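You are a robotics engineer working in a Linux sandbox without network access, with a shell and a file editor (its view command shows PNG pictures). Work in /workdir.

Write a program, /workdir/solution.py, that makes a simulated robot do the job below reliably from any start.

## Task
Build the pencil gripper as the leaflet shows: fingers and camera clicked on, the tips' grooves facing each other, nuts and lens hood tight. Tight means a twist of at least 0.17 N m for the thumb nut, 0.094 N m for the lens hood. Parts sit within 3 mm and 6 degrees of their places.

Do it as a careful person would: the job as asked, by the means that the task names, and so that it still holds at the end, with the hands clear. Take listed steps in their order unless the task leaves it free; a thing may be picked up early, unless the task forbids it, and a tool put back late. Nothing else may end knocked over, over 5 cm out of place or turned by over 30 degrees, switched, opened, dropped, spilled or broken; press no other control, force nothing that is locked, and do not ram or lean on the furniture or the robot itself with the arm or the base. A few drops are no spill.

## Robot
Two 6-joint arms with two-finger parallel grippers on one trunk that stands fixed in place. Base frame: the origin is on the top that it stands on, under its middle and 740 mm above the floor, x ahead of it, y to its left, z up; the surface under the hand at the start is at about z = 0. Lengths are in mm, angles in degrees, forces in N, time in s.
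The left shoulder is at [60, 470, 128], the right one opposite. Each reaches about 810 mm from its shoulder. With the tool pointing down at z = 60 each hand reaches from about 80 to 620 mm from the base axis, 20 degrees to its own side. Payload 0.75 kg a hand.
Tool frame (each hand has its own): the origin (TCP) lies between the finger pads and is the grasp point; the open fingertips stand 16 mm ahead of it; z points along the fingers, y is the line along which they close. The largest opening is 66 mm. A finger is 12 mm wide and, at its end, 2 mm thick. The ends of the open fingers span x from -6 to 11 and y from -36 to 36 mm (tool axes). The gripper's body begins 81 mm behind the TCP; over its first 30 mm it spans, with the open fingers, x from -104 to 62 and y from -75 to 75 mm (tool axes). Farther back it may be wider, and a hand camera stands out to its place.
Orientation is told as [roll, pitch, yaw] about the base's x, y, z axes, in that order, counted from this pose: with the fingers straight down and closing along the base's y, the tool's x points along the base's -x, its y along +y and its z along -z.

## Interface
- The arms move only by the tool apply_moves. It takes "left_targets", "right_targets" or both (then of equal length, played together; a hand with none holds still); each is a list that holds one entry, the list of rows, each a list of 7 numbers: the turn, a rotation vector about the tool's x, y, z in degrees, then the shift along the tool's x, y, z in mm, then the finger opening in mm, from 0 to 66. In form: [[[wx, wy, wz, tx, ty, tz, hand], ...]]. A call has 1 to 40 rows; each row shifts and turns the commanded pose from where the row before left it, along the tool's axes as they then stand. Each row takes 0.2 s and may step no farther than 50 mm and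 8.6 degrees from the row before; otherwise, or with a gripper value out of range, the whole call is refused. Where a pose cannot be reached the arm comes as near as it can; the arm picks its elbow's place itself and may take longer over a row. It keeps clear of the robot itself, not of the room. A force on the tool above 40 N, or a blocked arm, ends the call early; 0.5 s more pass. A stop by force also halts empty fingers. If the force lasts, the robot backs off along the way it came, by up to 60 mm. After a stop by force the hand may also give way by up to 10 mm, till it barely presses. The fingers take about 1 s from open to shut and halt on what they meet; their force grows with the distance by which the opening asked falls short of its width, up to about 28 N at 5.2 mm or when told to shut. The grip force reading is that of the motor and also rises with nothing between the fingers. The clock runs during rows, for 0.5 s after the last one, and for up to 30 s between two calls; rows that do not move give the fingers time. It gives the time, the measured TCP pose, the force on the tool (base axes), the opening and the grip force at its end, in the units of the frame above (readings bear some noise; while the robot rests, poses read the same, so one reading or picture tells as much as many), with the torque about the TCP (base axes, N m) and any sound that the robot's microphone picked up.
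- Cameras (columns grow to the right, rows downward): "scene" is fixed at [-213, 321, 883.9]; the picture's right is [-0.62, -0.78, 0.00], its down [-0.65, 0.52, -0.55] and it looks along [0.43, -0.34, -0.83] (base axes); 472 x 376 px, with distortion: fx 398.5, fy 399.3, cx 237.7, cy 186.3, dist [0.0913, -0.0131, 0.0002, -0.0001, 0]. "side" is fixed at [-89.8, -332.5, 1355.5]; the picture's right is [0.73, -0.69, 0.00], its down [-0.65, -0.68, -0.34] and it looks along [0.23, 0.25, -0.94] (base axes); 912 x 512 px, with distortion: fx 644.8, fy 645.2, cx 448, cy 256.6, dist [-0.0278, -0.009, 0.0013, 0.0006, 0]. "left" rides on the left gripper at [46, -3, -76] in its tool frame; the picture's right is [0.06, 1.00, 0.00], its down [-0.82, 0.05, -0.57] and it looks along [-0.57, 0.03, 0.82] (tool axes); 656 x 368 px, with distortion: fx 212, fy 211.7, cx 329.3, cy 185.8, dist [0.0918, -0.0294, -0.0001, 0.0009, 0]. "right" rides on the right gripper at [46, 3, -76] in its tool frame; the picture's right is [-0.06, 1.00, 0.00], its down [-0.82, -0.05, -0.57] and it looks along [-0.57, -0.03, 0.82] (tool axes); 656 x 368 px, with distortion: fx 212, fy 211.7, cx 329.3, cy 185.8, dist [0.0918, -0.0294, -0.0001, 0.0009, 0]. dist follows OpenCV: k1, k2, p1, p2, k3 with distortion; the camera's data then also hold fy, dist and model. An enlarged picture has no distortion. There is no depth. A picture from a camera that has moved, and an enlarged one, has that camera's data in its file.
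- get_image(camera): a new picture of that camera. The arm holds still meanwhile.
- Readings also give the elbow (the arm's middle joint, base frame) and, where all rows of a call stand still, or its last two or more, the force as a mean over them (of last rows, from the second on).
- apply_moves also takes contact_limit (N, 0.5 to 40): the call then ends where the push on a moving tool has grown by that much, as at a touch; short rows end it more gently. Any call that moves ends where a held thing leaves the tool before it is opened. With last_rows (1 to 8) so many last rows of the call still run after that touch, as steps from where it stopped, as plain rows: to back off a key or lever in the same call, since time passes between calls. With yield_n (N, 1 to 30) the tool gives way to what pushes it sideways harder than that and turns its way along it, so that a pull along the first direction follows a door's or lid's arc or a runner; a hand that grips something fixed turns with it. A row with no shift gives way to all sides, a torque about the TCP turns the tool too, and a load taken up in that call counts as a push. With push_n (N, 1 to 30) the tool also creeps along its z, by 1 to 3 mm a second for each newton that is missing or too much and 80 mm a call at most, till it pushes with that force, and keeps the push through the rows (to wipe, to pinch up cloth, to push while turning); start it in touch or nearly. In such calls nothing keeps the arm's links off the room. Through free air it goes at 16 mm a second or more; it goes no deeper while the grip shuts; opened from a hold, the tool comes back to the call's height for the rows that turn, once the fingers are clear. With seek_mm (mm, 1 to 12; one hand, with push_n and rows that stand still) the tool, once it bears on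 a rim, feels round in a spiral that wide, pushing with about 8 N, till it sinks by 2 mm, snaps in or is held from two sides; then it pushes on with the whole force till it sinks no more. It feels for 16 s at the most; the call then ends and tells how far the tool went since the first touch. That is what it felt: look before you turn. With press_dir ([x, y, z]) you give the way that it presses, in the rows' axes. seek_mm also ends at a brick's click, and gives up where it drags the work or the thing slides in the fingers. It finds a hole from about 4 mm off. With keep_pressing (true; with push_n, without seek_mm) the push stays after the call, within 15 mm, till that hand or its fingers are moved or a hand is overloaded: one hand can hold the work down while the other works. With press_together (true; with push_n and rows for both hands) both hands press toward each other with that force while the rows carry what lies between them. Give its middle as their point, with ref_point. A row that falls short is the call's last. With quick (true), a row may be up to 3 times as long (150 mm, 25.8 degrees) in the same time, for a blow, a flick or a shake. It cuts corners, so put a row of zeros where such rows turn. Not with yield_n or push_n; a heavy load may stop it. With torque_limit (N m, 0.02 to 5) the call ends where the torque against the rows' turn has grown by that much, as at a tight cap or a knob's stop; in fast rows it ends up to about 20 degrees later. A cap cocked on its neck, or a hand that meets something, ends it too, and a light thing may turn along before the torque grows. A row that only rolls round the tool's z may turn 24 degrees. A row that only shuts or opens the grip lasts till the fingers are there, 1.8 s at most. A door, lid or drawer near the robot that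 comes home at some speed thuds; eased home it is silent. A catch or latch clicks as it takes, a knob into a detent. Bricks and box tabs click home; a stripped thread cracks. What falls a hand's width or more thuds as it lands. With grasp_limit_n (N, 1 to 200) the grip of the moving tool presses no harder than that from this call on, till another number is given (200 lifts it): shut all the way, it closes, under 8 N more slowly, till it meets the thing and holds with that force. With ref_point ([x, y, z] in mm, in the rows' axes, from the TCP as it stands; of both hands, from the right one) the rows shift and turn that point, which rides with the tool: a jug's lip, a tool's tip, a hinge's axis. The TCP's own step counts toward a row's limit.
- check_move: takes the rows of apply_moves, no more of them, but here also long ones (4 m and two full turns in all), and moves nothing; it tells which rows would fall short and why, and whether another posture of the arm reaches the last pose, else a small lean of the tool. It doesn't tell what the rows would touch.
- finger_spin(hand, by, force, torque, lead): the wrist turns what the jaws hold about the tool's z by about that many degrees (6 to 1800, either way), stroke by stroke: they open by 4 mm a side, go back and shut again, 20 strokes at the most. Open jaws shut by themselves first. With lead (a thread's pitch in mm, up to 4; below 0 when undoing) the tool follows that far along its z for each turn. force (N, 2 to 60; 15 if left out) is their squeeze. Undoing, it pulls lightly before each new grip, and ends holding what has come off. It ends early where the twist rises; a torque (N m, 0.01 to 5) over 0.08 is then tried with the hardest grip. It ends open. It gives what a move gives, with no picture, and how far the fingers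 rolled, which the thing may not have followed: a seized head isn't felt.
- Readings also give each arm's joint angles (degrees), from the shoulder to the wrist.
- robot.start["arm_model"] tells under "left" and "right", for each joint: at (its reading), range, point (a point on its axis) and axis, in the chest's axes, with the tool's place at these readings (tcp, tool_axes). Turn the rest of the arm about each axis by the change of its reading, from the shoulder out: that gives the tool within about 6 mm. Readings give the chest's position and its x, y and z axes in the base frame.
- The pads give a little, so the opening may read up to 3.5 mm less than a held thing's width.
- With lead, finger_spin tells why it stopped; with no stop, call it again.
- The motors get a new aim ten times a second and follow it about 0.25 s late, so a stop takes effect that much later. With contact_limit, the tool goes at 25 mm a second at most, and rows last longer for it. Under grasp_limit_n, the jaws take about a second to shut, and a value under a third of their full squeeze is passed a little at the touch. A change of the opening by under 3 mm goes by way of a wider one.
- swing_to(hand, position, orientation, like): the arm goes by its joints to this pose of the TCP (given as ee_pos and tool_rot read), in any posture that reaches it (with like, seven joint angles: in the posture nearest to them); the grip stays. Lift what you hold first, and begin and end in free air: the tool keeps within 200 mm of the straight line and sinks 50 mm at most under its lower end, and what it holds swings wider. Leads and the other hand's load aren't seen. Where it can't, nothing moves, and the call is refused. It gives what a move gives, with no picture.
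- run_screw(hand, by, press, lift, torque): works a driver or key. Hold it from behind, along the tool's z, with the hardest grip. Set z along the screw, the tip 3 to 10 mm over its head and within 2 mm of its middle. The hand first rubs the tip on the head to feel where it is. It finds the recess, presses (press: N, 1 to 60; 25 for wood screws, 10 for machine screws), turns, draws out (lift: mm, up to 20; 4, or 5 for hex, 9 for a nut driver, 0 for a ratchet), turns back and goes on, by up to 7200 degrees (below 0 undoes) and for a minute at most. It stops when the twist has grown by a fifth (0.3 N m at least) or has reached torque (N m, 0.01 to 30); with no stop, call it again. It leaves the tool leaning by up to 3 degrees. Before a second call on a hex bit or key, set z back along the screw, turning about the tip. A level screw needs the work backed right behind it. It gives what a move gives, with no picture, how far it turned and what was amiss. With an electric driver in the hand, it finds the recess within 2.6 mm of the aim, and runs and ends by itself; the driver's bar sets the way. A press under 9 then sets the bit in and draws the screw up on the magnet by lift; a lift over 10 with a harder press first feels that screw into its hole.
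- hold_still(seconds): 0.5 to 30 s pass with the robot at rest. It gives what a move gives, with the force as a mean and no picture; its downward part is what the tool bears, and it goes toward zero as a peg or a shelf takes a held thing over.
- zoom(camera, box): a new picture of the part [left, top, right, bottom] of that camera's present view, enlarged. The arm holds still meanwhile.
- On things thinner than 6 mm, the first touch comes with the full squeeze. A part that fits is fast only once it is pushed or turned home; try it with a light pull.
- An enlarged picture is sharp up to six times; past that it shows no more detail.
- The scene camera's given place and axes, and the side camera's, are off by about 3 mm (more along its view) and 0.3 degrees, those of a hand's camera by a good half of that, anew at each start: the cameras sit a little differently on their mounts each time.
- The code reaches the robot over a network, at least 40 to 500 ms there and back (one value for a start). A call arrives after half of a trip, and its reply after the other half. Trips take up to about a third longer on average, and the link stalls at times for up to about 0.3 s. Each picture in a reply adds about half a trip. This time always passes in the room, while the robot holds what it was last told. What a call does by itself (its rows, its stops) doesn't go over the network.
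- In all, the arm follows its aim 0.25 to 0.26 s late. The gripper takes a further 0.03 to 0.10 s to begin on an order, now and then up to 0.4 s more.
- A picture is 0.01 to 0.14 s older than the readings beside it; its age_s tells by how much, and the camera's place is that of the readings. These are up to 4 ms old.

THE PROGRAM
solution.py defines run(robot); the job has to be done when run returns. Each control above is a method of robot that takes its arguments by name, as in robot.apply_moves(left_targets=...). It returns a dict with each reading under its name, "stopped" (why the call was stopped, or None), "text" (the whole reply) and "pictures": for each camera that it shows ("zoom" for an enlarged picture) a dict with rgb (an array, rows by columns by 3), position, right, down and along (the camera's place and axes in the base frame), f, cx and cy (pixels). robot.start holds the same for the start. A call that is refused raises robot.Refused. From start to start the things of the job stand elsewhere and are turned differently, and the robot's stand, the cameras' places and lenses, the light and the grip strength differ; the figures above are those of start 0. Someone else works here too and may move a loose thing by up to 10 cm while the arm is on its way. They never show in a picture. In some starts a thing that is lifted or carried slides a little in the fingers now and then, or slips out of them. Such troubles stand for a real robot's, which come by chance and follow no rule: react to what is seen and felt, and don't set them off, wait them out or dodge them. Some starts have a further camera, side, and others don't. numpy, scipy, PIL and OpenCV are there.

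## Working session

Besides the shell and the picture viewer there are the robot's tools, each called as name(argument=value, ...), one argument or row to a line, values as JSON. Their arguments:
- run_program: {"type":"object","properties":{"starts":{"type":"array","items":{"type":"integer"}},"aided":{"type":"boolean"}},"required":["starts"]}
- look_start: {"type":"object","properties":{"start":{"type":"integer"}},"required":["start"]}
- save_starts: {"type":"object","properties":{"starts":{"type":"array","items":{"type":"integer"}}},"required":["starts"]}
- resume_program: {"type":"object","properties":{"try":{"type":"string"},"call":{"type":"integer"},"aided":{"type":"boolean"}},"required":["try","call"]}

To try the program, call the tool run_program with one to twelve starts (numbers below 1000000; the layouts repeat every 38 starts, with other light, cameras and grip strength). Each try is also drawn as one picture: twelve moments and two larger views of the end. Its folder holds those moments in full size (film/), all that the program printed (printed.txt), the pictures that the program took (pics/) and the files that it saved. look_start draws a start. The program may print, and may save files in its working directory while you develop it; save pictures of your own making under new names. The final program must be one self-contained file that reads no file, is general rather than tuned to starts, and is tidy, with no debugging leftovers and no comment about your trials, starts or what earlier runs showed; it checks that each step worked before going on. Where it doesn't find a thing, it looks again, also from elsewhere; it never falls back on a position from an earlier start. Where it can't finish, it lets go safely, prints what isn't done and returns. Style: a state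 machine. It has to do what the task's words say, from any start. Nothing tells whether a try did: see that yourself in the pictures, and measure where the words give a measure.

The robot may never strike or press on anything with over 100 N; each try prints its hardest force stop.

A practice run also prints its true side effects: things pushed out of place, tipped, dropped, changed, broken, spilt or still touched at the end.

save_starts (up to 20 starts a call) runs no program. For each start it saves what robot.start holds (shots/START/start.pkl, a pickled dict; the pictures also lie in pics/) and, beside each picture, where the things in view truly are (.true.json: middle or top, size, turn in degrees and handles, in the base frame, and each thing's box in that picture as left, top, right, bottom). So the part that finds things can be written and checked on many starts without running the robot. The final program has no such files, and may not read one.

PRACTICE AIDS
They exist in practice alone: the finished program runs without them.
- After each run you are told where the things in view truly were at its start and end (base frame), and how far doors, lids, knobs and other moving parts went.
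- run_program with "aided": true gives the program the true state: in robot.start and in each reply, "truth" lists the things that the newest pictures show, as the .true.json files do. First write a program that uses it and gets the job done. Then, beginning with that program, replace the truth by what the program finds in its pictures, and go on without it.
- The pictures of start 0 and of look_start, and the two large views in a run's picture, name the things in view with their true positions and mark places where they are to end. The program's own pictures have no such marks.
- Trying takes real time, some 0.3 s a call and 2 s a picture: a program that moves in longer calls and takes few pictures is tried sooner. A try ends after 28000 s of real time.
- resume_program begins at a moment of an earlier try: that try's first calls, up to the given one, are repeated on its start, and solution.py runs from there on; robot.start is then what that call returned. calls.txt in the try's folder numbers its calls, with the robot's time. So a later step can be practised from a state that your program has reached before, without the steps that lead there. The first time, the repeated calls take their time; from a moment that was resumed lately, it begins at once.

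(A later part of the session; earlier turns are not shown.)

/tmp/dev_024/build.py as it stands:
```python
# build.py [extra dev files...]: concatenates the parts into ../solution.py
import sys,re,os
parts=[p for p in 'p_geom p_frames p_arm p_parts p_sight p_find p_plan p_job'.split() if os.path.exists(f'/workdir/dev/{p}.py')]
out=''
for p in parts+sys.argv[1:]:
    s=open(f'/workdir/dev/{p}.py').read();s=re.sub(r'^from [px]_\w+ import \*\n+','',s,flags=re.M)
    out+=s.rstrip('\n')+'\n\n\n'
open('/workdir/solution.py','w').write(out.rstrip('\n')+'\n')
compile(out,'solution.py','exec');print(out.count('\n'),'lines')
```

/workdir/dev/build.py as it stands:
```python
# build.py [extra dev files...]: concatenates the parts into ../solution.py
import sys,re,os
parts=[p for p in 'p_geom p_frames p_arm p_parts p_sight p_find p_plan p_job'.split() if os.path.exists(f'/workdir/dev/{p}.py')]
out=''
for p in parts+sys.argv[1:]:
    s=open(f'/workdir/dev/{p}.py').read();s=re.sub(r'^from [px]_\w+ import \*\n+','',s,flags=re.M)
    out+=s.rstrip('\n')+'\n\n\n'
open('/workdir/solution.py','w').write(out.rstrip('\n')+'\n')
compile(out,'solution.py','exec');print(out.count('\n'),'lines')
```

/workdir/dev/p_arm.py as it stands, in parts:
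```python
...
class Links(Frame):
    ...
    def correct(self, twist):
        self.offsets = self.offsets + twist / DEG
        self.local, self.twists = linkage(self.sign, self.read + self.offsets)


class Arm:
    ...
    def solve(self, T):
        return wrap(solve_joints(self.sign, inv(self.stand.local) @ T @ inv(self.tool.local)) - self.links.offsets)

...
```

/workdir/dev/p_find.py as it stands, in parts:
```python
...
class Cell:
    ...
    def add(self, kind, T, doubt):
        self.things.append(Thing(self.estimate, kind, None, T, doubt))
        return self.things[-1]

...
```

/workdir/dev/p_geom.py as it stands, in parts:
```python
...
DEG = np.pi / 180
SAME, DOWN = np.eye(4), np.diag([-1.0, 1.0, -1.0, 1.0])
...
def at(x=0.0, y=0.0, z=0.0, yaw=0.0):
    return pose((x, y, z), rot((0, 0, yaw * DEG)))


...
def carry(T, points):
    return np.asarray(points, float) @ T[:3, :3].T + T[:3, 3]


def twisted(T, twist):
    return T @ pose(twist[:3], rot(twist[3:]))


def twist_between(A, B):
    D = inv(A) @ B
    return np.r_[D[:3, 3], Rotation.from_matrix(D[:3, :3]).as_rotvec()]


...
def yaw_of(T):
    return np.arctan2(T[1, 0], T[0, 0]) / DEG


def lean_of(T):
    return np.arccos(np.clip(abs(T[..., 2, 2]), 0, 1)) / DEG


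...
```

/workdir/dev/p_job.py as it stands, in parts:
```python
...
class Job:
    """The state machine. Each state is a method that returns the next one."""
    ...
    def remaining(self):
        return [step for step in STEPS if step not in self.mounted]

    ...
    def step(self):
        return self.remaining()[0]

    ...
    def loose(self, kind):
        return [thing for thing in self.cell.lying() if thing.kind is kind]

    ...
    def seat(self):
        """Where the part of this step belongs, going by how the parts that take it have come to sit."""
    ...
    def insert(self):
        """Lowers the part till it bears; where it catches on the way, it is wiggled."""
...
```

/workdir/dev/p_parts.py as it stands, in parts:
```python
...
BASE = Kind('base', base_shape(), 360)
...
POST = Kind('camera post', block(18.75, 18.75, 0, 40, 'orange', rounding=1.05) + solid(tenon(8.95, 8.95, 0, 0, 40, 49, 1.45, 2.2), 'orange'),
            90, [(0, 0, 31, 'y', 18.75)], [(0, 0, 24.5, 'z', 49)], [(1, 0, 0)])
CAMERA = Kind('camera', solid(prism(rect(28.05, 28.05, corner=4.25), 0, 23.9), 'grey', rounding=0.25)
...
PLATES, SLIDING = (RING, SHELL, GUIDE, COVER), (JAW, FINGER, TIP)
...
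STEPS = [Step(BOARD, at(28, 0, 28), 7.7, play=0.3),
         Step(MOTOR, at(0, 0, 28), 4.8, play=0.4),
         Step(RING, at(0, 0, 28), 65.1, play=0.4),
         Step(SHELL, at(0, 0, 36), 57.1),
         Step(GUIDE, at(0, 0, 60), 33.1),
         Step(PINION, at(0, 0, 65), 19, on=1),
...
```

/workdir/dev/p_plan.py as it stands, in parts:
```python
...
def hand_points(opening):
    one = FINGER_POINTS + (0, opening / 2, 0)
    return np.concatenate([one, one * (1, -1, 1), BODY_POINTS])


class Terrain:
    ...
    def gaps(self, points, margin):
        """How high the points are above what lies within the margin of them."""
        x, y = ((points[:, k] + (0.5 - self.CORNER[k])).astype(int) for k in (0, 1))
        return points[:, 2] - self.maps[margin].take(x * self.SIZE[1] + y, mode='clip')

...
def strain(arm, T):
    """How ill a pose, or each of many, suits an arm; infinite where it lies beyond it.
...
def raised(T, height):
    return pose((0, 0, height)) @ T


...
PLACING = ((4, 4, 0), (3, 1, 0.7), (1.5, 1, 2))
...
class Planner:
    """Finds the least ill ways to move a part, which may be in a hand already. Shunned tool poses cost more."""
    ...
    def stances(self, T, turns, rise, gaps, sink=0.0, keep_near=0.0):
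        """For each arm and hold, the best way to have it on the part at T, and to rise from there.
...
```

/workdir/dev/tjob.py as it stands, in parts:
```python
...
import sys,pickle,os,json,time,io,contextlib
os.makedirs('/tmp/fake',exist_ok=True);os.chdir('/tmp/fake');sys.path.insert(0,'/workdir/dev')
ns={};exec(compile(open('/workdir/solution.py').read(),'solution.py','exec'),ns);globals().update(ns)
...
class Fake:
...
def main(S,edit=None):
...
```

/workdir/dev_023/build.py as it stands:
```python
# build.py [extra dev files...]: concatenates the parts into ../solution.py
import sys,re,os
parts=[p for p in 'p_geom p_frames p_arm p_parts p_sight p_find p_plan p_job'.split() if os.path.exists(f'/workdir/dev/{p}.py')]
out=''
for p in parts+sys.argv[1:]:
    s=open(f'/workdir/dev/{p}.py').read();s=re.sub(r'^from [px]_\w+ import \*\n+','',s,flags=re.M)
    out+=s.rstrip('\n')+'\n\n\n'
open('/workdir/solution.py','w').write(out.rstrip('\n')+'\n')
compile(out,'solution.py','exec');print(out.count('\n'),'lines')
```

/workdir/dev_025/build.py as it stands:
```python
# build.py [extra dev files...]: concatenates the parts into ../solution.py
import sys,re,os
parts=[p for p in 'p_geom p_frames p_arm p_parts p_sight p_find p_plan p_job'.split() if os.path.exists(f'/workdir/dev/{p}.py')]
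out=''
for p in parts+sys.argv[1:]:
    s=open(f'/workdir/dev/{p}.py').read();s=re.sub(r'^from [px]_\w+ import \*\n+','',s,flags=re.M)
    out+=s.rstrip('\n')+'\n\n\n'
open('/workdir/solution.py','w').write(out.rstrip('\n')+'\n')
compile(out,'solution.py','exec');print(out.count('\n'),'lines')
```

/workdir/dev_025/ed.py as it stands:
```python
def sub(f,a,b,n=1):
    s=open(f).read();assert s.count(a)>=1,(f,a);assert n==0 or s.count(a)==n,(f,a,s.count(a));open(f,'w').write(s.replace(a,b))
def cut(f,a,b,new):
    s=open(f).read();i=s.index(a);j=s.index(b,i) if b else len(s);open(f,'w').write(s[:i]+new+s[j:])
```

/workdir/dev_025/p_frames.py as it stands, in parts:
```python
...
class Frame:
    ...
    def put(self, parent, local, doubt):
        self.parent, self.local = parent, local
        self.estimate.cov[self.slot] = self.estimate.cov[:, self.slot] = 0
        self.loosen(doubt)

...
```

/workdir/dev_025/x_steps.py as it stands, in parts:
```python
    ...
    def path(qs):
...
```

```bash
cd /workdir/dev && export OMP_NUM_THREADS=1 OPENBLAS_NUM_THREADS=1 && cat > /tmp/a.py <<'EOF'
import sys;sys.path.insert(0,'/workdir/dev')
from tjob import *
def edit(j):
    c=j.choose
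    def choose():
        if j.remaining() and j.step.kind is POST:
            part=j.loose(POST)[0];P=Planner(j.cell,[],part)
            for s,p in j.mounted.items(): print(s.kind.name,twist_between(s.seat,p.local).round(2)[[0,1,2,5]],file=sys.stderr) if s.kind in SLIDING else 0
            for a in j.cell.arms:
                for h in P.holds:
                    for t in POST.turns:
                        T=j.seat()@t@h.tool
                        if lean_of(T)<9 and T[2,2]<0 and np.isfinite(strain(a,T)):
                            pts=carry(T,hand_points(h.width+3));g=P.terrain.gaps(pts,1)
                            print(a.side,round(float(lean_of(T))),round(yaw_of(T@DOWN)),a.solve(raised(T,22)).round(),g.min().round(1),hand_points(h.width+3)[g.argmin()].round(),pts[g.argmin()].round(),file=sys.stderr)
            j.troubles=99
        return c()
    j.choose=choose
main(9,edit)
EOF
python /tmp/a.py 2>&1 | cut -c1-300
```

```text
toothed jaw [-0.  0.  0.  0.]
toothed jaw [ 0. -0.  0.  0.]
gripper finger [-0.  0.  0.  0.]
gripper finger [ 0. -0.  0.  0.]
grooved tip [-0.  0.  0.  0.]
grooved tip [ 0. -0.  0.  0.]
left 8 -90 [ 54.  42.  52.   5.  79. -36.] -50.1 [ 11. -38. -34.] [339.  15. 103.]
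left 8 0 [58. 44. 48. -7. 84. 59.] -17.8 [ 50. -16. -72.] [319. -15. 135.]
left 8 -180 [  54.   58.   22.    7.  105. -124.] 18.0 [-51. -16. -94.] [338.  17. 171.]
left 0 -90 [ 56.  50.  36.   0.  93. -34.] -49.0 [-14. -38. -34.] [339. -16. 104.]
left 0 0 [56. 50. 37.  0. 93. 56.] -11.0 [ 56. -16. -72.] [324. -15. 142.]
left 0 90 [ 56.  48.  40.   0.  92. 146.] -49.0 [ 16.  38. -34.] [339. -12. 104.]
left 0 -180 [  56.   48.   40.    0.   92. -123.] 0.3 [-19. -15. -34.] [355.  16. 104.]
left 8 0 [53. nan nan nan nan nan] -4.0 [ 56.  -9. -72.] [336.  -8. 149.]
left 8 90 [ 54.  41.  55.   5.  78. 144.] -50.6 [ -9.  38. -34.] [339.  19. 102.]
left 8 -180 [  59.   43.   50.   -7.   83. -120.] -35.2 [-26. -15. -52.] [339.  16. 118.]
right 8 0 [58. 45. 47. -7. 84. 58.] -17.8 [ 50. -16. -72.] [319. -15. 135.]
right 8 90 [ 55.  43.  51.   5.  80. -36.] -50.1 [ 11.  38. -34.] [339. -13. 103.]
right 8 -180 [  54.   62.   13.    7.  109. -124.] 18.0 [-51. -16. -94.] [338.  17. 171.]
right 0 -90 [ 56.  49.  38.   0.  92. 146.] -49.0 [-14. -38. -34.] [339. -16. 104.]
right 0 0 [56. 51. 35.  0. 94. 55.] -11.0 [ 56. -16. -72.] [324. -15. 142.]
right 0 90 [ 56.  51.  34.   0.  94. -34.] -49.0 [ 16.  38. -34.] [339. -12. 104.]
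right 0 -180 [  56.   50.   38.    0.   93. -124.] 0.3 [-19. -15. -34.] [355.  16. 104.]
right 8 -90 [ 54.  41.  53.   5.  79. 143.] -50.4 [ -9. -38. -34.] [339. -17. 102.]
right 8 0 [53. nan nan nan nan nan] -4.0 [ 56.  -9. -72.] [336.  -8. 149.]
right 8 -180 [  59.   44.   49.   -7.   83. -121.] -35.2 [-26. -15. -52.] [339.  16. 118.]
9 20s cpu 424 calls l:board(1,8) r:motor(0,0) l:ring(1,8) l:shell(1,8) l:guide(1,8) l:pinion(1,0) r:jaw(2,8) r:jaw(4,32) l:cover(1,8) r:bearing(1,8) l:nut(1,0) r:nut(0,0) r:finger(3,16) r:finger(1,0) r:tip(2,16) r:tip(2,24) | not mounted: camera post, camera, lens hood; 
```

```bash
cd /workdir/dev && export OMP_NUM_THREADS=1 OPENBLAS_NUM_THREADS=1 && python - <<'EOF'
from ed import *
sub('p_parts.py',"90, [(0, 0, 31, 'y', 18.75)], [(0, 0, 24.5","90, [(0, 0, 31, 'y', 18.75), (-3.5, 0, 34, 'y', 18.75)], [(0, 0, 24.5")
EOF
python build.py && cat > /tmp/a.py <<'EOF'
import sys;sys.path.insert(0,'/workdir/dev')
from tjob import *
rng=np.random.default_rng(int(sys.argv[1]));res={}
for n in range(14):
    bx,by=[(320,0),(320,0),(320,50),(320,100),(270,100),(270,-50),(270,0)][n%7]
    R=Fake(9);j=R.job=Job(R);c=j.cell;j.base=c.add(BASE,at(bx+rng.normal()*2,by+rng.normal()*2,0,-90),0)
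    for a in c.arms: a.links.correct(rng.normal(size=6)*[1.2,1,1,2,2,4]*DEG);a.stand.correct(rng.normal(size=6)*np.r_[[2.5]*3,[.35*DEG]*3])
    for i,s in enumerate(STEPS):
        part=c.add(s.kind,at(200,200),0);P=Planner(c,[],part);D=P.stances(j.seat(),s.kind.turns,s.entry+6,PLACING,s.sink)
        D={k:v for k,v in D.items() if k[1].straight or not(k[1].rough or s.kind.threaded)}
        res.setdefault(i,[]).append('%d/%.0f'%(len(D),min([v.cost+k[1].cost for k,v in D.items()],default=99)))
        part.put(j.base,twisted(s.seat,rng.normal(size=6)*np.r_[2 if s.kind in SLIDING else .5,.6,.25,[.7*DEG*(s.kind not in PLATES)]*2,1*DEG*(s.kind not in PLATES)]),0);j.mounted[s]=part
for i in res: print(STEPS[i].kind.name[-8:].ljust(8),*[r.rjust(6) for r in res[i]])
EOF
(python /tmp/a.py 1 > /tmp/o1 & python /tmp/a.py 2 >/tmp/o2; wait; cat /tmp/o1; tail -11 /tmp/o2)
```

```text
2462 lines
er board   51/0   50/0   50/0   48/0   53/0   49/0   52/0   52/0   51/0   51/0   49/0   52/0   51/0   51/0
motor      30/0   30/0   30/0   27/0   28/0   30/0   30/0   30/0   30/0   30/0   27/0   29/0   30/0   30/0
ght ring   30/0   30/0   29/0   26/0   27/0   30/0   30/0   30/0   30/0   29/0   26/0   27/0   30/0   30/0
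or shell   30/0   30/0   29/0   26/0   27/0   30/0   30/0   30/0   30/0   29/0   25/0   27/0   30/0   30/0
aw guide   30/0   30/0   29/0   26/0   27/0   30/0   30/0   30/0   30/0   29/0   26/0   27/0   30/0   30/0
pinion     14/1   14/1   17/1   15/1   15/1   18/1   24/1   18/1   20/1   17/1   15/1   15/1   16/2   16/1
thed jaw  108/0  112/0  101/0   95/0  100/0  131/0  138/0  109/0  105/0  101/0   89/0   98/0  128/0  130/0
thed jaw  125/0  126/0  123/0  109/0  116/0  120/0  157/0  121/0  124/0  121/0  114/0  121/0  130/0  145/0
ed cover   60/0   60/0   58/0   52/0   54/0   60/0   60/0   60/0   60/0   58/0   51/0   54/0   60/0   60/0
 bearing   30/0   30/0   29/0   27/0   27/0   30/0   30/0   30/0   30/0   29/0   27/0   27/0   30/0   24/0
humb nut    1/0    1/0    1/0    1/0    1/0    2/0    2/0    1/0    1/0    1/0    1/0    1/0    2/0    2/0
humb nut    1/0    1/0    2/1    1/0    2/0    1/0    2/0    1/0    1/0    2/1    1/0    2/0    1/0    2/0
r finger  116/1  123/1  107/1  120/0  125/1  144/1  147/0  119/1  124/1  116/1  109/1  116/1  140/1  148/0
r finger  137/1  136/1  127/0  122/1  131/1  133/1  150/1  130/0  129/1  125/1  119/1  131/0  139/1  145/1
oved tip  102/0  102/0   94/0   88/0   94/0  118/0  126/0  100/0   99/0   93/0   82/0   94/0  116/0  122/0
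oved tip  102/0   87/0   97/0   86/0  108/0  109/0  129/0  101/0   76/0   70/0   60/0   85/0  108/0  120/0
era post    6/2    6/2   11/1   19/0   28/0   24/0   22/1    6/2    5/2   11/1   19/0   28/0   18/0   22/1
camera      6/2    6/2    6/0   10/0   15/0   11/0   14/0    6/2    4/2    7/0    9/0   15/0   11/0   12/0
ens hood    2/2    2/2    1/0    1/0    1/0    1/0    2/1    2/2    2/2    1/0    1/0    1/0    1/0    2/1
ed cover   60/0   60/0   58/0   54/1   54/0   60/0   60/0   60/0   60/0   58/0   51/0   54/0   60/0   60/0
 bearing   30/0   30/0   29/0   27/0   28/0   30/0   30/0   30/0   30/0   29/0   27/0   27/0   30/0   30/0
humb nut    1/0    1/0    1/0    1/0    1/0    2/0    2/0    1/0    1/0    1/0    1/0    1/0    2/0    2/0
humb nut    1/0    1/0    2/1    1/0    2/0    1/0    2/0    1/0    1/0    2/1    1/0    2/0    1/0    2/0
r finger  116/1  119/1  114/1  108/0  126/0  149/0  150/1  120/1  110/1  124/0  115/0  118/1  144/1  136/1
r finger  133/0  128/0  127/0  122/1  133/0  141/0  144/1  131/1  128/1  127/0  115/1  133/1  143/1  142/1
oved tip  104/0  100/0   93/0   81/0   94/0  119/0  121/0   99/0   99/0   96/0   80/0   88/0  124/0  117/0
oved tip   75/0   98/0   99/0   92/0  110/0  117/0  124/0   63/0  101/0   97/0   86/0  101/0  102/0  117/0
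era post    8/2    7/2   12/1   16/0   28/0   26/0   22/1    6/2    7/2   11/1   15/0   23/0   24/0   19/1
camera      6/2    4/2    7/0    9/0   15/0   14/0   13/0    6/2    2/2    7/0    9/0   13/0   14/0   10/0
ens hood    2/2    2/2    1/0    1/0    1/0    1/0    2/1    2/2    2/2    1/0    1/0    1/0    1/0    2/1
```

```bash
cd /workdir/dev && python build.py x_debug
```

```text
2598 lines
```

run_program(
  starts=[29,30,31,32,33,34,35,36,37,17,18,25],
)

```text
start 29: the program ran to its end; ended at 1808 s after 990 calls; force stops 0; side effects: none; picture: runs/028_start29/film.png
truly, at the start (base frame, mm): gripper motor middle [366.0, 258.0, 28.0], turned -57.0 degrees; driver board middle [454.0, 138.0, 18.0], turned -120.0 degrees; light ring middle [124.0, 97.0, 4.0], turned -65.0 degrees; motor shell middle [265.0, 135.0, 12.0], turned -92.0 degrees; jaw guide middle [187.0, 365.0, 8.0], turned -102.0 degrees; pinion middle [378.0, 71.0, 5.0], turned 103.0 degrees; slotted cover middle [285.0, 276.0, 15.0], turned -90.0 degrees; ball bearing middle [387.0, -175.0, 5.0], turned 158.0 degrees; toothed jaw middle [225.0, -279.0, 17.0], turned 117.0 degrees; grooved tip middle [464.0, -376.0, 15.0], turned 153.0 degrees; toothed jaw middle [72.0, -85.0, 17.0], turned 18.0 degrees; grooved tip middle [471.0, -169.0, 15.0], turned 85.0 degrees; camera post middle [520.0, -357.0, 25.0], turned 7.0 degrees; thumb nut middle [211.0, -22.0, 12.0], turned -136.0 degrees; gripper finger middle [429.0, -39.0, 26.0], turned 28.0 degrees; thumb nut middle [148.0, -32.0, 12.0], turned 51.0 degrees
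truly, at the end (base frame, mm): gripper motor middle [270.0, -50.0, 56.0], turned -90.0 degrees; driver board middle [270.0, -78.0, 41.0], turned -90.0 degrees; light ring middle [270.0, -50.0, 32.0], turned 90.0 degrees; motor shell middle [270.0, -50.0, 48.0], turned 90.0 degrees; jaw guide middle [270.0, -50.0, 68.0], turned 90.0 degrees; pinion middle [270.0, -50.0, 70.0], turned -118.0 degrees; slotted cover middle [270.0, -50.0, 79.0], turned 90.0 degrees; ball bearing middle [270.0, -50.0, 79.0], turned 179.0 degrees; toothed jaw middle [287.0, -50.0, 82.0], turned -89.0 degrees; grooved tip middle [270.0, -35.0, 138.0], turned -90.0 degrees; toothed jaw middle [253.0, -50.0, 82.0], turned 90.0 degrees; grooved tip middle [270.0, -66.0, 138.0], turned 89.0 degrees; camera post middle [318.0, -50.0, 53.0], turned 179.0 degrees; thumb nut middle [270.0, -96.0, 94.0], turned -124.0 degrees; gripper finger middle [279.0, -34.0, 113.0], turned -89.0 degrees; thumb nut middle [270.0, -4.0, 94.0], turned 11.0 degrees
the gripper is built

start 30: the program ran to its end; ended at 2009 s after 1082 calls; force stops 0; side effects: none; picture: runs/028_start30/film.png
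truly, at the start (base frame, mm): gripper motor middle [588.0, 185.0, 28.0], turned -119.0 degrees; driver board middle [475.0, 170.0, 18.0], turned -60.0 degrees; light ring middle [262.0, 144.0, 4.0], turned -96.0 degrees; motor shell middle [262.0, 315.0, 12.0], turned -73.0 degrees; jaw guide middle [211.0, -16.0, 8.0], turned 85.0 degrees; pinion middle [406.0, 60.0, 5.0], turned -90.0 degrees; slotted cover middle [402.0, 283.0, 15.0], turned -59.0 degrees; ball bearing middle [296.0, -232.0, 5.0], turned -60.0 degrees; toothed jaw middle [458.0, -196.0, 17.0], turned -112.0 degrees; grooved tip middle [87.0, -199.0, 15.0], turned 140.0 degrees; toothed jaw middle [294.0, -368.0, 17.0], turned 3.0 degrees; grooved tip middle [78.0, -286.0, 15.0], turned 161.0 degrees; camera post middle [281.0, -314.0, 25.0], turned 5.0 degrees; thumb nut middle [451.0, -9.0, 12.0], turned 99.0 degrees; gripper finger middle [515.0, -337.0, 26.0], turned 126.0 degrees; thumb nut middle [426.0, -83.0, 12.0], turned -98.0 degrees
truly, at the end (base frame, mm): gripper motor middle [320.0, -50.0, 56.0], turned 180.0 degrees; driver board middle [320.0, -77.0, 41.0], turned -90.0 degrees; light ring middle [320.0, -51.0, 32.0], turned 90.0 degrees; motor shell middle [320.0, -51.0, 48.0], turned 90.0 degrees; jaw guide middle [320.0, -50.0, 68.0], turned 90.0 degrees; pinion middle [320.0, -51.0, 70.0], turned -93.0 degrees; slotted cover middle [320.0, -50.0, 79.0], turned 90.0 degrees; ball bearing middle [320.0, -50.0, 79.0], turned -48.0 degrees; toothed jaw middle [337.0, -51.0, 82.0], turned -91.0 degrees; grooved tip middle [320.0, -34.0, 138.0], turned -90.0 degrees; toothed jaw middle [303.0, -50.0, 82.0], turned 90.0 degrees; grooved tip middle [320.0, -66.0, 138.0],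 turned 90.0 degrees; camera post middle [368.0, -50.0, 53.0], turned 177.0 degrees; thumb nut middle [320.0, -96.0, 94.0], turned -140.0 degrees; gripper finger middle [311.0, -66.0, 113.0], turned 90.0 degrees; thumb nut middle [320.0, -4.0, 94.0], turned -107.0 degrees
the gripper is built

start 31: the program ran to its end; ended at 1773 s after 998 calls; force stops 0; side effects: none; picture: runs/028_start31/film.png
truly, at the start (base frame, mm): gripper motor middle [400.0, 293.0, 28.0], turned 171.0 degrees; driver board middle [426.0, 196.0, 18.0], turned -110.0 degrees; light ring middle [162.0, 103.0, 4.0], turned -163.0 degrees; motor shell middle [377.0, 85.0, 12.0], turned 175.0 degrees; jaw guide middle [112.0, 330.0, 8.0], turned 119.0 degrees; pinion middle [384.0, -191.0, 5.0], turned -134.0 degrees; slotted cover middle [264.0, 277.0, 15.0], turned -121.0 degrees; ball bearing middle [249.0, -343.0, 5.0], turned -157.0 degrees; toothed jaw middle [393.0, -104.0, 17.0], turned 64.0 degrees; grooved tip middle [385.0, 17.0, 15.0], turned 30.0 degrees; toothed jaw middle [163.0, -152.0, 17.0], turned -73.0 degrees; grooved tip middle [225.0, -211.0, 15.0], turned -93.0 degrees; camera post middle [267.0, 66.0, 25.0], turned 40.0 degrees; thumb nut middle [273.0, -276.0, 12.0], turned 132.0 degrees; gripper finger middle [116.0, -99.0, 26.0], turned -10.0 degrees; thumb nut middle [377.0, -351.0, 12.0], turned -178.0 degrees
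truly, at the end (base frame, mm): gripper motor middle [270.0, -50.0, 56.0], turned 90.0 degrees; driver board middle [270.0, -78.0, 41.0], turned -90.0 degrees; light ring middle [270.0, -50.0, 32.0], turned -90.0 degrees; motor shell middle [270.0, -50.0, 48.0], turned -90.0 degrees; jaw guide middle [270.0, -50.0, 68.0], turned -90.0 degrees; pinion middle [270.0, -50.0, 70.0], turned -123.0 degrees; slotted cover middle [270.0, -50.0, 79.0], turned 90.0 degrees; ball bearing middle [270.0, -50.0, 79.0], turned -133.0 degrees; toothed jaw middle [254.0, -49.0, 82.0], turned 90.0 degrees; grooved tip middle [270.0, -65.0, 138.0], turned 90.0 degrees; toothed jaw middle [287.0, -50.0, 82.0], turned -90.0 degrees; grooved tip middle [271.0, -34.0, 138.0], turned -90.0 degrees; camera post middle [318.0, -50.0, 53.0], turned 90.0 degrees; thumb nut middle [270.0, -96.0, 94.0], turned 60.0 degrees; gripper finger middle [280.0, -34.0, 113.0], turned -91.0 degrees; thumb nut middle [270.0, -4.0, 94.0], turned 142.0 degrees
the motor shell is not where it was
a part has left the hand
the gripper is built

start 32: the program ran to its end; ended at 2629 s after 1499 calls; force stops 0; side effects: none; picture: runs/028_start32/film.png
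truly, at the start (base frame, mm): gripper motor middle [466.0, 342.0, 28.0], turned 138.0 degrees; driver board middle [378.0, 276.0, 18.0], turned -101.0 degrees; light ring middle [193.0, 55.0, 4.0], turned -139.0 degrees; motor shell middle [349.0, 148.0, 12.0], turned 102.0 degrees; jaw guide middle [69.0, 143.0, 8.0], turned -80.0 degrees; pinion middle [248.0, -402.0, 5.0], turned 74.0 degrees; slotted cover middle [234.0, 308.0, 15.0], turned -57.0 degrees; ball bearing middle [432.0, 63.0, 5.0], turned 100.0 degrees; toothed jaw middle [253.0, -208.0, 17.0], turned -114.0 degrees; grooved tip middle [330.0, -119.0, 15.0], turned 153.0 degrees; toothed jaw middle [494.0, -20.0, 17.0], turned 80.0 degrees; grooved tip middle [193.0, -220.0, 15.0], turned -148.0 degrees; camera post middle [364.0, -298.0, 25.0], turned -8.0 degrees; thumb nut middle [189.0, -329.0, 12.0], turned 100.0 degrees; gripper finger middle [382.0, -366.0, 26.0], turned 138.0 degrees; thumb nut middle [213.0, -37.0, 12.0], turned 173.0 degrees
truly, at the end (base frame, mm): gripper motor middle [320.0, 0.0, 56.0], turned -90.0 degrees; driver board middle [320.0, -27.0, 41.0], turned 90.0 degrees; light ring middle [320.0, 0.0, 32.0], turned 90.0 degrees; motor shell middle [320.0, 0.0, 48.0], turned 90.0 degrees; jaw guide middle [319.0, 0.0, 68.0], turned 90.0 degrees; pinion middle [320.0, 0.0, 70.0], turned -64.0 degrees; slotted cover middle [320.0, 0.0, 79.0], turned 90.0 degrees; ball bearing middle [320.0, 0.0, 79.0], turned 49.0 degrees; toothed jaw middle [337.0, 0.0, 82.0], turned -90.0 degrees; grooved tip middle [319.0, -15.0, 138.0], turned 90.0 degrees; toothed jaw middle [303.0, 1.0, 82.0], turned 90.0 degrees; grooved tip middle [320.0, 16.0, 138.0], turned -92.0 degrees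; camera post middle [368.0, 0.0, 53.0], turned 179.0 degrees; thumb nut middle [320.0, -46.0, 94.0], turned 92.0 degrees; gripper finger middle [329.0, 16.0, 113.0], turned -91.0 degrees; thumb nut middle [320.0, 46.0, 94.0], turned -173.0 degrees
the grip on the light ring is not as wide as it should be
the gripper finger does not go in
the gripper finger does not go in
the gripper finger does not go in
the gripper finger does not go in
the gripper finger does not go in
the gripper finger does not go in
the gripper finger does not go in
the fingers missed the lens hood
the gripper is built

start 33: the program ran to its end; ended at 2112 s after 1075 calls; force stops 0; side effects: none; picture: runs/028_start33/film.png
truly, at the start (base frame, mm): gripper motor middle [458.0, 201.0, 28.0], turned 129.0 degrees; driver board middle [420.0, 289.0, 18.0], turned -88.0 degrees; light ring middle [188.0, 246.0, 4.0], turned 50.0 degrees; motor shell middle [345.0, 248.0, 12.0], turned -90.0 degrees; jaw guide middle [232.0, 420.0, 8.0], turned -136.0 degrees; pinion middle [146.0, 104.0, 5.0], turned -173.0 degrees; slotted cover middle [384.0, 416.0, 15.0], turned -109.0 degrees; ball bearing middle [195.0, 77.0, 5.0], turned -34.0 degrees; toothed jaw middle [128.0, -330.0, 17.0], turned -96.0 degrees; grooved tip middle [336.0, 8.0, 15.0], turned -43.0 degrees; toothed jaw middle [476.0, -308.0, 17.0], turned 93.0 degrees; grooved tip middle [452.0, -58.0, 15.0], turned -31.0 degrees; camera post middle [228.0, 147.0, 25.0], turned 164.0 degrees; thumb nut middle [278.0, -38.0, 12.0], turned -10.0 degrees; gripper finger middle [287.0, -103.0, 26.0], turned -131.0 degrees; thumb nut middle [454.0, -170.0, 12.0], turned -176.0 degrees
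truly, at the end (base frame, mm): gripper motor middle [320.0, 100.0, 56.0], turned 90.0 degrees; driver board middle [320.0, 73.0, 41.0], turned -90.0 degrees; light ring middle [320.0, 100.0, 32.0], turned 90.0 degrees; motor shell middle [320.0, 100.0, 48.0], turned -90.0 degrees; jaw guide middle [320.0, 100.0, 68.0], turned 90.0 degrees; pinion middle [320.0, 100.0, 70.0], turned 179.0 degrees; slotted cover middle [320.0, 100.0, 79.0], turned 90.0 degrees; ball bearing middle [320.0, 100.0, 79.0], turned -70.0 degrees; toothed jaw middle [303.0, 101.0, 82.0], turned 90.0 degrees; grooved tip middle [319.0, 85.0, 138.0], turned 89.0 degrees; toothed jaw middle [336.0, 100.0, 82.0], turned -91.0 degrees; grooved tip middle [320.0, 116.0, 138.0], turned -90.0 degrees; camera post middle [368.0, 100.0, 53.0], turned 178.0 degrees; thumb nut middle [320.0, 146.0, 94.0], turned -29.0 degrees; gripper finger middle [310.0, 85.0, 113.0], turned 90.0 degrees; thumb nut middle [320.0, 54.0, 94.0], turned -156.0 degrees
the thumb nut is not where it was
the gripper is built

start 34: the program ran to its end; ended at 4594 s after 1886 calls; force stops 0; side effects: none; picture: runs/028_start34/film.png
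truly, at the start (base frame, mm): gripper motor middle [465.0, 43.0, 28.0], turned -156.0 degrees; driver board middle [457.0, 224.0, 18.0], turned -108.0 degrees; light ring middle [157.0, 194.0, 4.0], turned 105.0 degrees; motor shell middle [335.0, 194.0, 12.0], turned -90.0 degrees; jaw guide middle [468.0, 337.0, 8.0], turned 151.0 degrees; pinion middle [236.0, -324.0, 5.0], turned 168.0 degrees; slotted cover middle [272.0, 342.0, 15.0], turned -58.0 degrees; ball bearing middle [286.0, -153.0, 5.0], turned -100.0 degrees; toothed jaw middle [124.0, -138.0, 17.0], turned 137.0 degrees; grooved tip middle [486.0, -326.0, 15.0], turned 150.0 degrees; toothed jaw middle [395.0, -286.0, 17.0], turned -96.0 degrees; grooved tip middle [240.0, -375.0, 15.0], turned 100.0 degrees; camera post middle [395.0, 192.0, 25.0], turned 79.0 degrees; thumb nut middle [406.0, -185.0, 12.0], turned -174.0 degrees; gripper finger middle [190.0, -86.0, 26.0], turned -170.0 degrees; thumb nut middle [397.0, 98.0, 12.0], turned -57.0 degrees
truly, at the end (base frame, mm): gripper motor middle [320.0, 0.0, 56.0], turned -180.0 degrees; driver board middle [320.0, -28.0, 41.0], turned 90.0 degrees; light ring middle [320.0, 0.0, 32.0], turned 90.0 degrees; motor shell middle [320.0, 0.0, 48.0], turned -90.0 degrees; jaw guide middle [320.0, 0.0, 68.0], turned 90.0 degrees; pinion middle [320.0, 0.0, 70.0], turned 21.0 degrees; slotted cover middle [320.0, 0.0, 79.0], turned -90.0 degrees; ball bearing middle [320.0, 0.0, 79.0], turned 79.0 degrees; toothed jaw middle [337.0, -1.0, 82.0], turned -91.0 degrees; grooved tip middle [320.0, -14.0, 138.0], turned 88.0 degrees; toothed jaw middle [304.0, 2.0, 82.0], turned 89.0 degrees; grooved tip middle [321.0, 15.0, 138.0], turned -90.0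 degrees; camera post middle [368.0, 0.0, 53.0], turned -180.0 degrees; thumb nut middle [320.0, -46.0, 94.0], turned 137.0 degrees; gripper finger middle [330.0, 15.0, 113.0], turned -90.0 degrees; gripper finger middle [311.0, -14.0, 113.0], turned 89.0 degrees
the grip on the grooved tip is not as wide as it should be
the grooved tip does not go in
the grooved tip does not go in
the grooved tip does not go in
the grooved tip is not where it was
the grooved tip is not where it was
the grip on the grooved tip is not as wide as it should be
the grooved tip is not where it was
the grooved tip is not where it was
the grooved tip is not where it was
the grooved tip is not where it was
the gripper is built

start 35: the program ran to its end; ended at 2026 s after 1127 calls; force stops 0; side effects: none; picture: runs/028_start35/film.png
truly, at the start (base frame, mm): gripper motor middle [436.0, -131.0, 28.0], turned -4.0 degrees; driver board middle [471.0, 251.0, 18.0], turned -65.0 degrees; light ring middle [162.0, 68.0, 4.0], turned 64.0 degrees; motor shell middle [163.0, 185.0, 12.0], turned 8.0 degrees; jaw guide middle [198.0, 344.0, 8.0], turned -121.0 degrees; pinion middle [82.0, -32.0, 5.0], turned -27.0 degrees; slotted cover middle [416.0, 359.0, 15.0], turned -89.0 degrees; ball bearing middle [450.0, 124.0, 5.0], turned 77.0 degrees; toothed jaw middle [199.0, -233.0, 17.0], turned 90.0 degrees; grooved tip middle [208.0, -28.0, 15.0], turned 166.0 degrees; toothed jaw middle [28.0, -149.0, 17.0], turned -144.0 degrees; grooved tip middle [352.0, -71.0, 15.0], turned -24.0 degrees; camera post middle [254.0, -176.0, 25.0], turned -119.0 degrees; thumb nut middle [279.0, 160.0, 12.0], turned 25.0 degrees; gripper finger middle [407.0, 68.0, 26.0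], turned 178.0 degrees; thumb nut middle [183.0, -296.0, 12.0], turned -63.0 degrees
truly, at the end (base frame, mm): gripper motor middle [271.0, 50.0, 56.0], turned 0.0 degrees; driver board middle [270.0, 23.0, 41.0], turned -90.0 degrees; light ring middle [270.0, 50.0, 32.0], turned 90.0 degrees; motor shell middle [270.0, 50.0, 48.0], turned -90.0 degrees; jaw guide middle [270.0, 50.0, 68.0], turned 90.0 degrees; pinion middle [270.0, 50.0, 70.0], turned -92.0 degrees; slotted cover middle [270.0, 50.0, 79.0], turned -90.0 degrees; ball bearing middle [270.0, 50.0, 79.0], turned 6.0 degrees; toothed jaw middle [287.0, 50.0, 82.0], turned -90.0 degrees; grooved tip middle [270.0, 66.0, 138.0], turned -90.0 degrees; toothed jaw middle [254.0, 51.0, 82.0], turned 90.0 degrees; grooved tip middle [270.0, 35.0, 138.0], turned 90.0 degrees; camera post middle [318.0, 50.0, 53.0], turned 180.0 degrees; thumb nut middle [270.0, 96.0, 94.0], turned -147.0 degrees; gripper finger middle [280.0, 66.0, 113.0], turned -90.0 degrees; thumb nut middle [270.0, 4.0, 94.0], turned -71.0 degrees
a part has left the hand
the lens hood is not where it was
the gripper is built

start 36: the program ran to its end; ended at 1754 s after 995 calls; force stops 0; side effects: none; picture: runs/028_start36/film.png
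truly, at the start (base frame, mm): gripper motor middle [533.0, 222.0, 28.0], turned 136.0 degrees; driver board middle [421.0, 147.0, 18.0], turned -75.0 degrees; light ring middle [118.0, 127.0, 4.0], turned -8.0 degrees; motor shell middle [303.0, 127.0, 12.0], turned -100.0 degrees; jaw guide middle [180.0, 287.0, 8.0], turned -116.0 degrees; pinion middle [147.0, 54.0, 5.0], turned 140.0 degrees; slotted cover middle [390.0, 272.0, 15.0], turned -124.0 degrees; ball bearing middle [438.0, -230.0, 5.0], turned 81.0 degrees; toothed jaw middle [156.0, -265.0, 17.0], turned 2.0 degrees; grooved tip middle [452.0, -285.0, 15.0], turned -140.0 degrees; toothed jaw middle [419.0, 8.0, 17.0], turned -14.0 degrees; grooved tip middle [374.0, -152.0, 15.0], turned 126.0 degrees; camera post middle [168.0, -60.0, 25.0], turned -140.0 degrees; thumb nut middle [353.0, 20.0, 12.0], turned -63.0 degrees; gripper finger middle [240.0, -197.0, 26.0], turned 82.0 degrees; thumb nut middle [24.0, -239.0, 12.0], turned -162.0 degrees
truly, at the end (base frame, mm): gripper motor middle [270.0, -50.0, 56.0], turned 0.0 degrees; driver board middle [270.0, -79.0, 41.0], turned -90.0 degrees; light ring middle [270.0, -51.0, 32.0], turned 90.0 degrees; motor shell middle [270.0, -50.0, 48.0], turned 90.0 degrees; jaw guide middle [270.0, -50.0, 68.0], turned 90.0 degrees; pinion middle [270.0, -50.0, 70.0], turned 119.0 degrees; slotted cover middle [270.0, -51.0, 79.0], turned -90.0 degrees; toothed jaw middle [287.0, -50.0, 82.0], turned -91.0 degrees; grooved tip middle [270.0, -33.0, 138.0], turned -90.0 degrees; toothed jaw middle [253.0, -49.0, 82.0], turned 90.0 degrees; grooved tip middle [270.0, -65.0, 138.0], turned 90.0 degrees; camera post middle [318.0, -50.0, 53.0],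 turned -1.0 degrees; thumb nut middle [270.0, -96.0, 94.0], turned -158.0 degrees; gripper finger middle [260.0, -65.0, 113.0], turned 90.0 degrees; thumb nut middle [270.0, -4.0, 94.0], turned 89.0 degrees; gripper finger middle [279.0, -34.0, 113.0], turned -91.0 degrees
the thumb nut is not where it was
the grooved tip is not fast in its seat
the gripper is built

start 37: the program ran to its end; ended at 1983 s after 1007 calls; force stops 0; side effects: none; picture: runs/028_start37/film.png
truly, at the start (base frame, mm): gripper motor middle [106.0, -12.0, 28.0], turned 58.0 degrees; driver board middle [409.0, 155.0, 18.0], turned -127.0 degrees; light ring middle [182.0, 173.0, 4.0], turned 6.0 degrees; motor shell middle [405.0, 5.0, 12.0], turned -129.0 degrees; jaw guide middle [189.0, 334.0, 8.0], turned 169.0 degrees; pinion middle [370.0, -197.0, 5.0], turned -141.0 degrees; slotted cover middle [340.0, 290.0, 15.0], turned -85.0 degrees; ball bearing middle [347.0, 145.0, 5.0], turned 41.0 degrees; toothed jaw middle [216.0, -258.0, 17.0], turned -147.0 degrees; grooved tip middle [343.0, -404.0, 15.0], turned -35.0 degrees; toothed jaw middle [450.0, -170.0, 17.0], turned -132.0 degrees; grooved tip middle [326.0, -271.0, 15.0], turned -155.0 degrees; camera post middle [381.0, -93.0, 25.0], turned 95.0 degrees; thumb nut middle [106.0, -118.0, 12.0], turned -118.0 degrees; gripper finger middle [440.0, -249.0, 26.0], turned 96.0 degrees; thumb nut middle [278.0, -312.0, 12.0], turned -54.0 degrees
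truly, at the end (base frame, mm): gripper motor middle [270.0, -50.0, 56.0], turned 180.0 degrees; driver board middle [270.0, -78.0, 41.0], turned -90.0 degrees; light ring middle [270.0, -51.0, 32.0], turned 90.0 degrees; motor shell middle [270.0, -51.0, 48.0], turned -90.0 degrees; jaw guide middle [270.0, -50.0, 68.0], turned -90.0 degrees; pinion middle [270.0, -50.0, 70.0], turned -94.0 degrees; slotted cover middle [270.0, -50.0, 79.0], turned 90.0 degrees; ball bearing middle [270.0, -50.0, 79.0], turned 127.0 degrees; toothed jaw middle [287.0, -51.0, 82.0], turned -90.0 degrees; grooved tip middle [270.0, -66.0, 138.0], turned 91.0 degrees; toothed jaw middle [253.0, -50.0, 82.0], turned 90.0 degrees; grooved tip middle [270.0, -35.0, 138.0], turned -90.0 degrees; camera post middle [318.0, -50.0, 53.0], turned 177.0 degrees; thumb nut middle [270.0, -96.0, 94.0], turned 138.0 degrees; gripper finger middle [261.0, -66.0, 113.0], turned 90.0 degrees; thumb nut middle [270.0, -4.0, 94.0], turned -62.0 degrees
the jaw guide is not where it was
the gripper is built

start 17: the program ran to its end; ended at 1930 s after 1058 calls; force stops 0; side effects: none; picture: runs/028_start17/film.png
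truly, at the start (base frame, mm): gripper motor middle [366.0, 160.0, 28.0], turned -82.0 degrees; driver board middle [414.0, 304.0, 18.0], turned -92.0 degrees; light ring middle [153.0, 340.0, 4.0], turned 159.0 degrees; motor shell middle [123.0, 141.0, 12.0], turned 166.0 degrees; jaw guide middle [215.0, 462.0, 8.0], turned 85.0 degrees; pinion middle [292.0, -61.0, 5.0], turned 162.0 degrees; slotted cover middle [292.0, 240.0, 15.0], turned -84.0 degrees; ball bearing middle [307.0, -236.0, 5.0], turned -180.0 degrees; toothed jaw middle [373.0, -200.0, 17.0], turned -20.0 degrees; grooved tip middle [437.0, 45.0, 15.0], turned -6.0 degrees; toothed jaw middle [124.0, -166.0, 17.0], turned -15.0 degrees; grooved tip middle [51.0, -312.0, 15.0], turned 32.0 degrees; camera post middle [464.0, -368.0, 25.0], turned 108.0 degrees; thumb nut middle [374.0, -297.0, 12.0], turned -58.0 degrees; gripper finger middle [164.0, -9.0, 26.0], turned -14.0 degrees; thumb nut middle [384.0, -129.0, 12.0], turned 164.0 degrees
truly, at the end (base frame, mm): gripper motor middle [270.0, 49.0, 56.0], turned -90.0 degrees; light ring middle [270.0, 50.0, 32.0], turned -90.0 degrees; motor shell middle [270.0, 49.0, 48.0], turned 90.0 degrees; jaw guide middle [270.0, 49.0, 68.0], turned -90.0 degrees; pinion middle [270.0, 49.0, 70.0], turned -30.0 degrees; slotted cover middle [270.0, 49.0, 79.0], turned -90.0 degrees; ball bearing middle [270.0, 49.0, 79.0], turned 18.0 degrees; toothed jaw middle [287.0, 49.0, 82.0], turned -92.0 degrees; grooved tip middle [270.0, 66.0, 138.0], turned -90.0 degrees; toothed jaw middle [254.0, 49.0, 82.0], turned 89.0 degrees; grooved tip middle [270.0, 33.0, 138.0], turned 89.0 degrees; camera post middle [318.0, 50.0, 53.0], turned -88.0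 degrees; thumb nut middle [270.0, 4.0, 94.0], turned -95.0 degrees; gripper finger middle [280.0, 65.0, 113.0], turned -92.0 degrees; thumb nut middle [270.0, 96.0, 94.0], turned 42.0 degrees; gripper finger middle [261.0, 33.0, 113.0], turned 90.0 degrees
the gripper is built

start 18: the program ran to its end; ended at 1028 s after 460 calls; force stops 0; side effects: none; picture: runs/028_start18/film.png
truly, at the start (base frame, mm): gripper motor middle [113.0, 2.0, 28.0], turned -17.0 degrees; driver board middle [396.0, 125.0, 18.0], turned -108.0 degrees; light ring middle [101.0, 132.0, 4.0], turned -32.0 degrees; motor shell middle [305.0, 127.0, 12.0], turned -103.0 degrees; jaw guide middle [126.0, 270.0, 8.0], turned -141.0 degrees; pinion middle [184.0, 33.0, 5.0], turned 41.0 degrees; slotted cover middle [336.0, 287.0, 15.0], turned -99.0 degrees; ball bearing middle [181.0, -273.0, 5.0], turned 128.0 degrees; toothed jaw middle [351.0, -168.0, 17.0], turned 27.0 degrees; grooved tip middle [275.0, -187.0, 15.0], turned 93.0 degrees; toothed jaw middle [210.0, -452.0, 17.0], turned -1.0 degrees; grooved tip middle [446.0, -360.0, 15.0], turned 172.0 degrees; camera post middle [191.0, -158.0, 25.0], turned -65.0 degrees; thumb nut middle [172.0, -359.0, 12.0], turned -61.0 degrees; gripper finger middle [388.0, -368.0, 26.0], turned 0.0 degrees; thumb nut middle [304.0, -226.0, 12.0], turned 88.0 degrees
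truly, at the end (base frame, mm): gripper motor middle [270.0, -50.0, 56.0], turned 90.0 degrees; driver board middle [270.0, -77.0, 41.0], turned 90.0 degrees; light ring middle [270.0, -51.0, 32.0], turned -90.0 degrees; motor shell middle [270.0, -50.0, 48.0], turned -90.0 degrees; jaw guide middle [270.0, -50.0, 68.0], turned 90.0 degrees; pinion middle [270.0, -50.0, 70.0], turned -90.0 degrees; slotted cover middle [336.0, 287.0, 15.0], turned -99.0 degrees; ball bearing middle [181.0, -273.0, 5.0], turned 128.0 degrees; toothed jaw middle [287.0, -50.0, 82.0], turned -90.0 degrees; grooved tip middle [275.0, -187.0, 15.0], turned 93.0 degrees; toothed jaw middle [210.0, -452.0, 17.0], turned -1.0 degrees; grooved tip middle [446.0, -360.0, 15.0], turned 172.0 degrees; camera post middle [191.0, -158.0, 25.0], turned -65.0 degrees; thumb nut middle [172.0, -359.0, 12.0], turned -61.0 degrees; gripper finger middle [388.0, -368.0, 26.0], turned 0.0 degrees; thumb nut middle [304.0, -226.0, 12.0], turned 88.0 degrees
the grip on the pinion is not as wide as it should be
a move was stopped
a move was stopped
a move was stopped
a move was stopped
a move was stopped
a move was stopped
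a move was stopped
a move was stopped
a move was stopped
a move was stopped
a move was stopped
a move was stopped
a move was stopped
not mounted: toothed jaw, slotted cover, ball bearing, thumb nut, thumb nut, gripper finger, gripper finger, grooved tip, grooved tip, camera post, camera, lens hood

start 25: the program ran to its end; ended at 2102 s after 1120 calls; force stops 0; side effects: none; picture: runs/028_start25/film.png
truly, at the start (base frame, mm): gripper motor middle [53.0, 281.0, 28.0], turned -9.0 degrees; driver board middle [411.0, 309.0, 18.0], turned -93.0 degrees; light ring middle [256.0, 262.0, 4.0], turned 82.0 degrees; motor shell middle [409.0, 195.0, 12.0], turned 131.0 degrees; jaw guide middle [267.0, 427.0, 8.0], turned -80.0 degrees; pinion middle [441.0, 67.0, 5.0], turned -147.0 degrees; slotted cover middle [410.0, 412.0, 15.0], turned -67.0 degrees; ball bearing middle [523.0, 179.0, 5.0], turned 7.0 degrees; toothed jaw middle [391.0, -172.0, 17.0], turned 2.0 degrees; grooved tip middle [450.0, -78.0, 15.0], turned -42.0 degrees; toothed jaw middle [334.0, -225.0, 17.0], turned 170.0 degrees; grooved tip middle [79.0, 22.0, 15.0], turned -127.0 degrees; camera post middle [290.0, -282.0, 25.0], turned -170.0 degrees; thumb nut middle [144.0, 179.0, 12.0], turned -43.0 degrees; gripper finger middle [151.0, -129.0, 26.0], turned -57.0 degrees; thumb nut middle [358.0, -37.0, 12.0], turned -1.0 degrees
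truly, at the end (base frame, mm): gripper motor middle [320.0, 100.0, 56.0], turned 0.0 degrees; light ring middle [320.0, 99.0, 32.0], turned 90.0 degrees; motor shell middle [320.0, 99.0, 48.0], turned 90.0 degrees; jaw guide middle [320.0, 99.0, 68.0], turned -90.0 degrees; pinion middle [321.0, 100.0, 70.0], turned -31.0 degrees; slotted cover middle [320.0, 99.0, 79.0], turned -90.0 degrees; ball bearing middle [321.0, 100.0, 79.0], turned 161.0 degrees; toothed jaw middle [304.0, 100.0, 82.0], turned 90.0 degrees; grooved tip middle [320.0, 84.0, 138.0], turned 90.0 degrees; toothed jaw middle [337.0, 99.0, 82.0], turned -91.0 degrees; grooved tip middle [320.0, 116.0, 138.0], turned -90.0 degrees; camera post middle [368.0, 100.0, 53.0], turned 178.0 degrees; thumb nut middle [320.0, 146.0, 94.0], turned -33.0 degrees; gripper finger middle [330.0, 115.0, 113.0], turned -91.0 degrees; thumb nut middle [320.0, 54.0, 94.0], turned -7.0 degrees; gripper finger middle [311.0, 84.0, 113.0], turned 89.0 degrees
the light ring is not where it was
the jaw guide does not go in
the gripper is built
```

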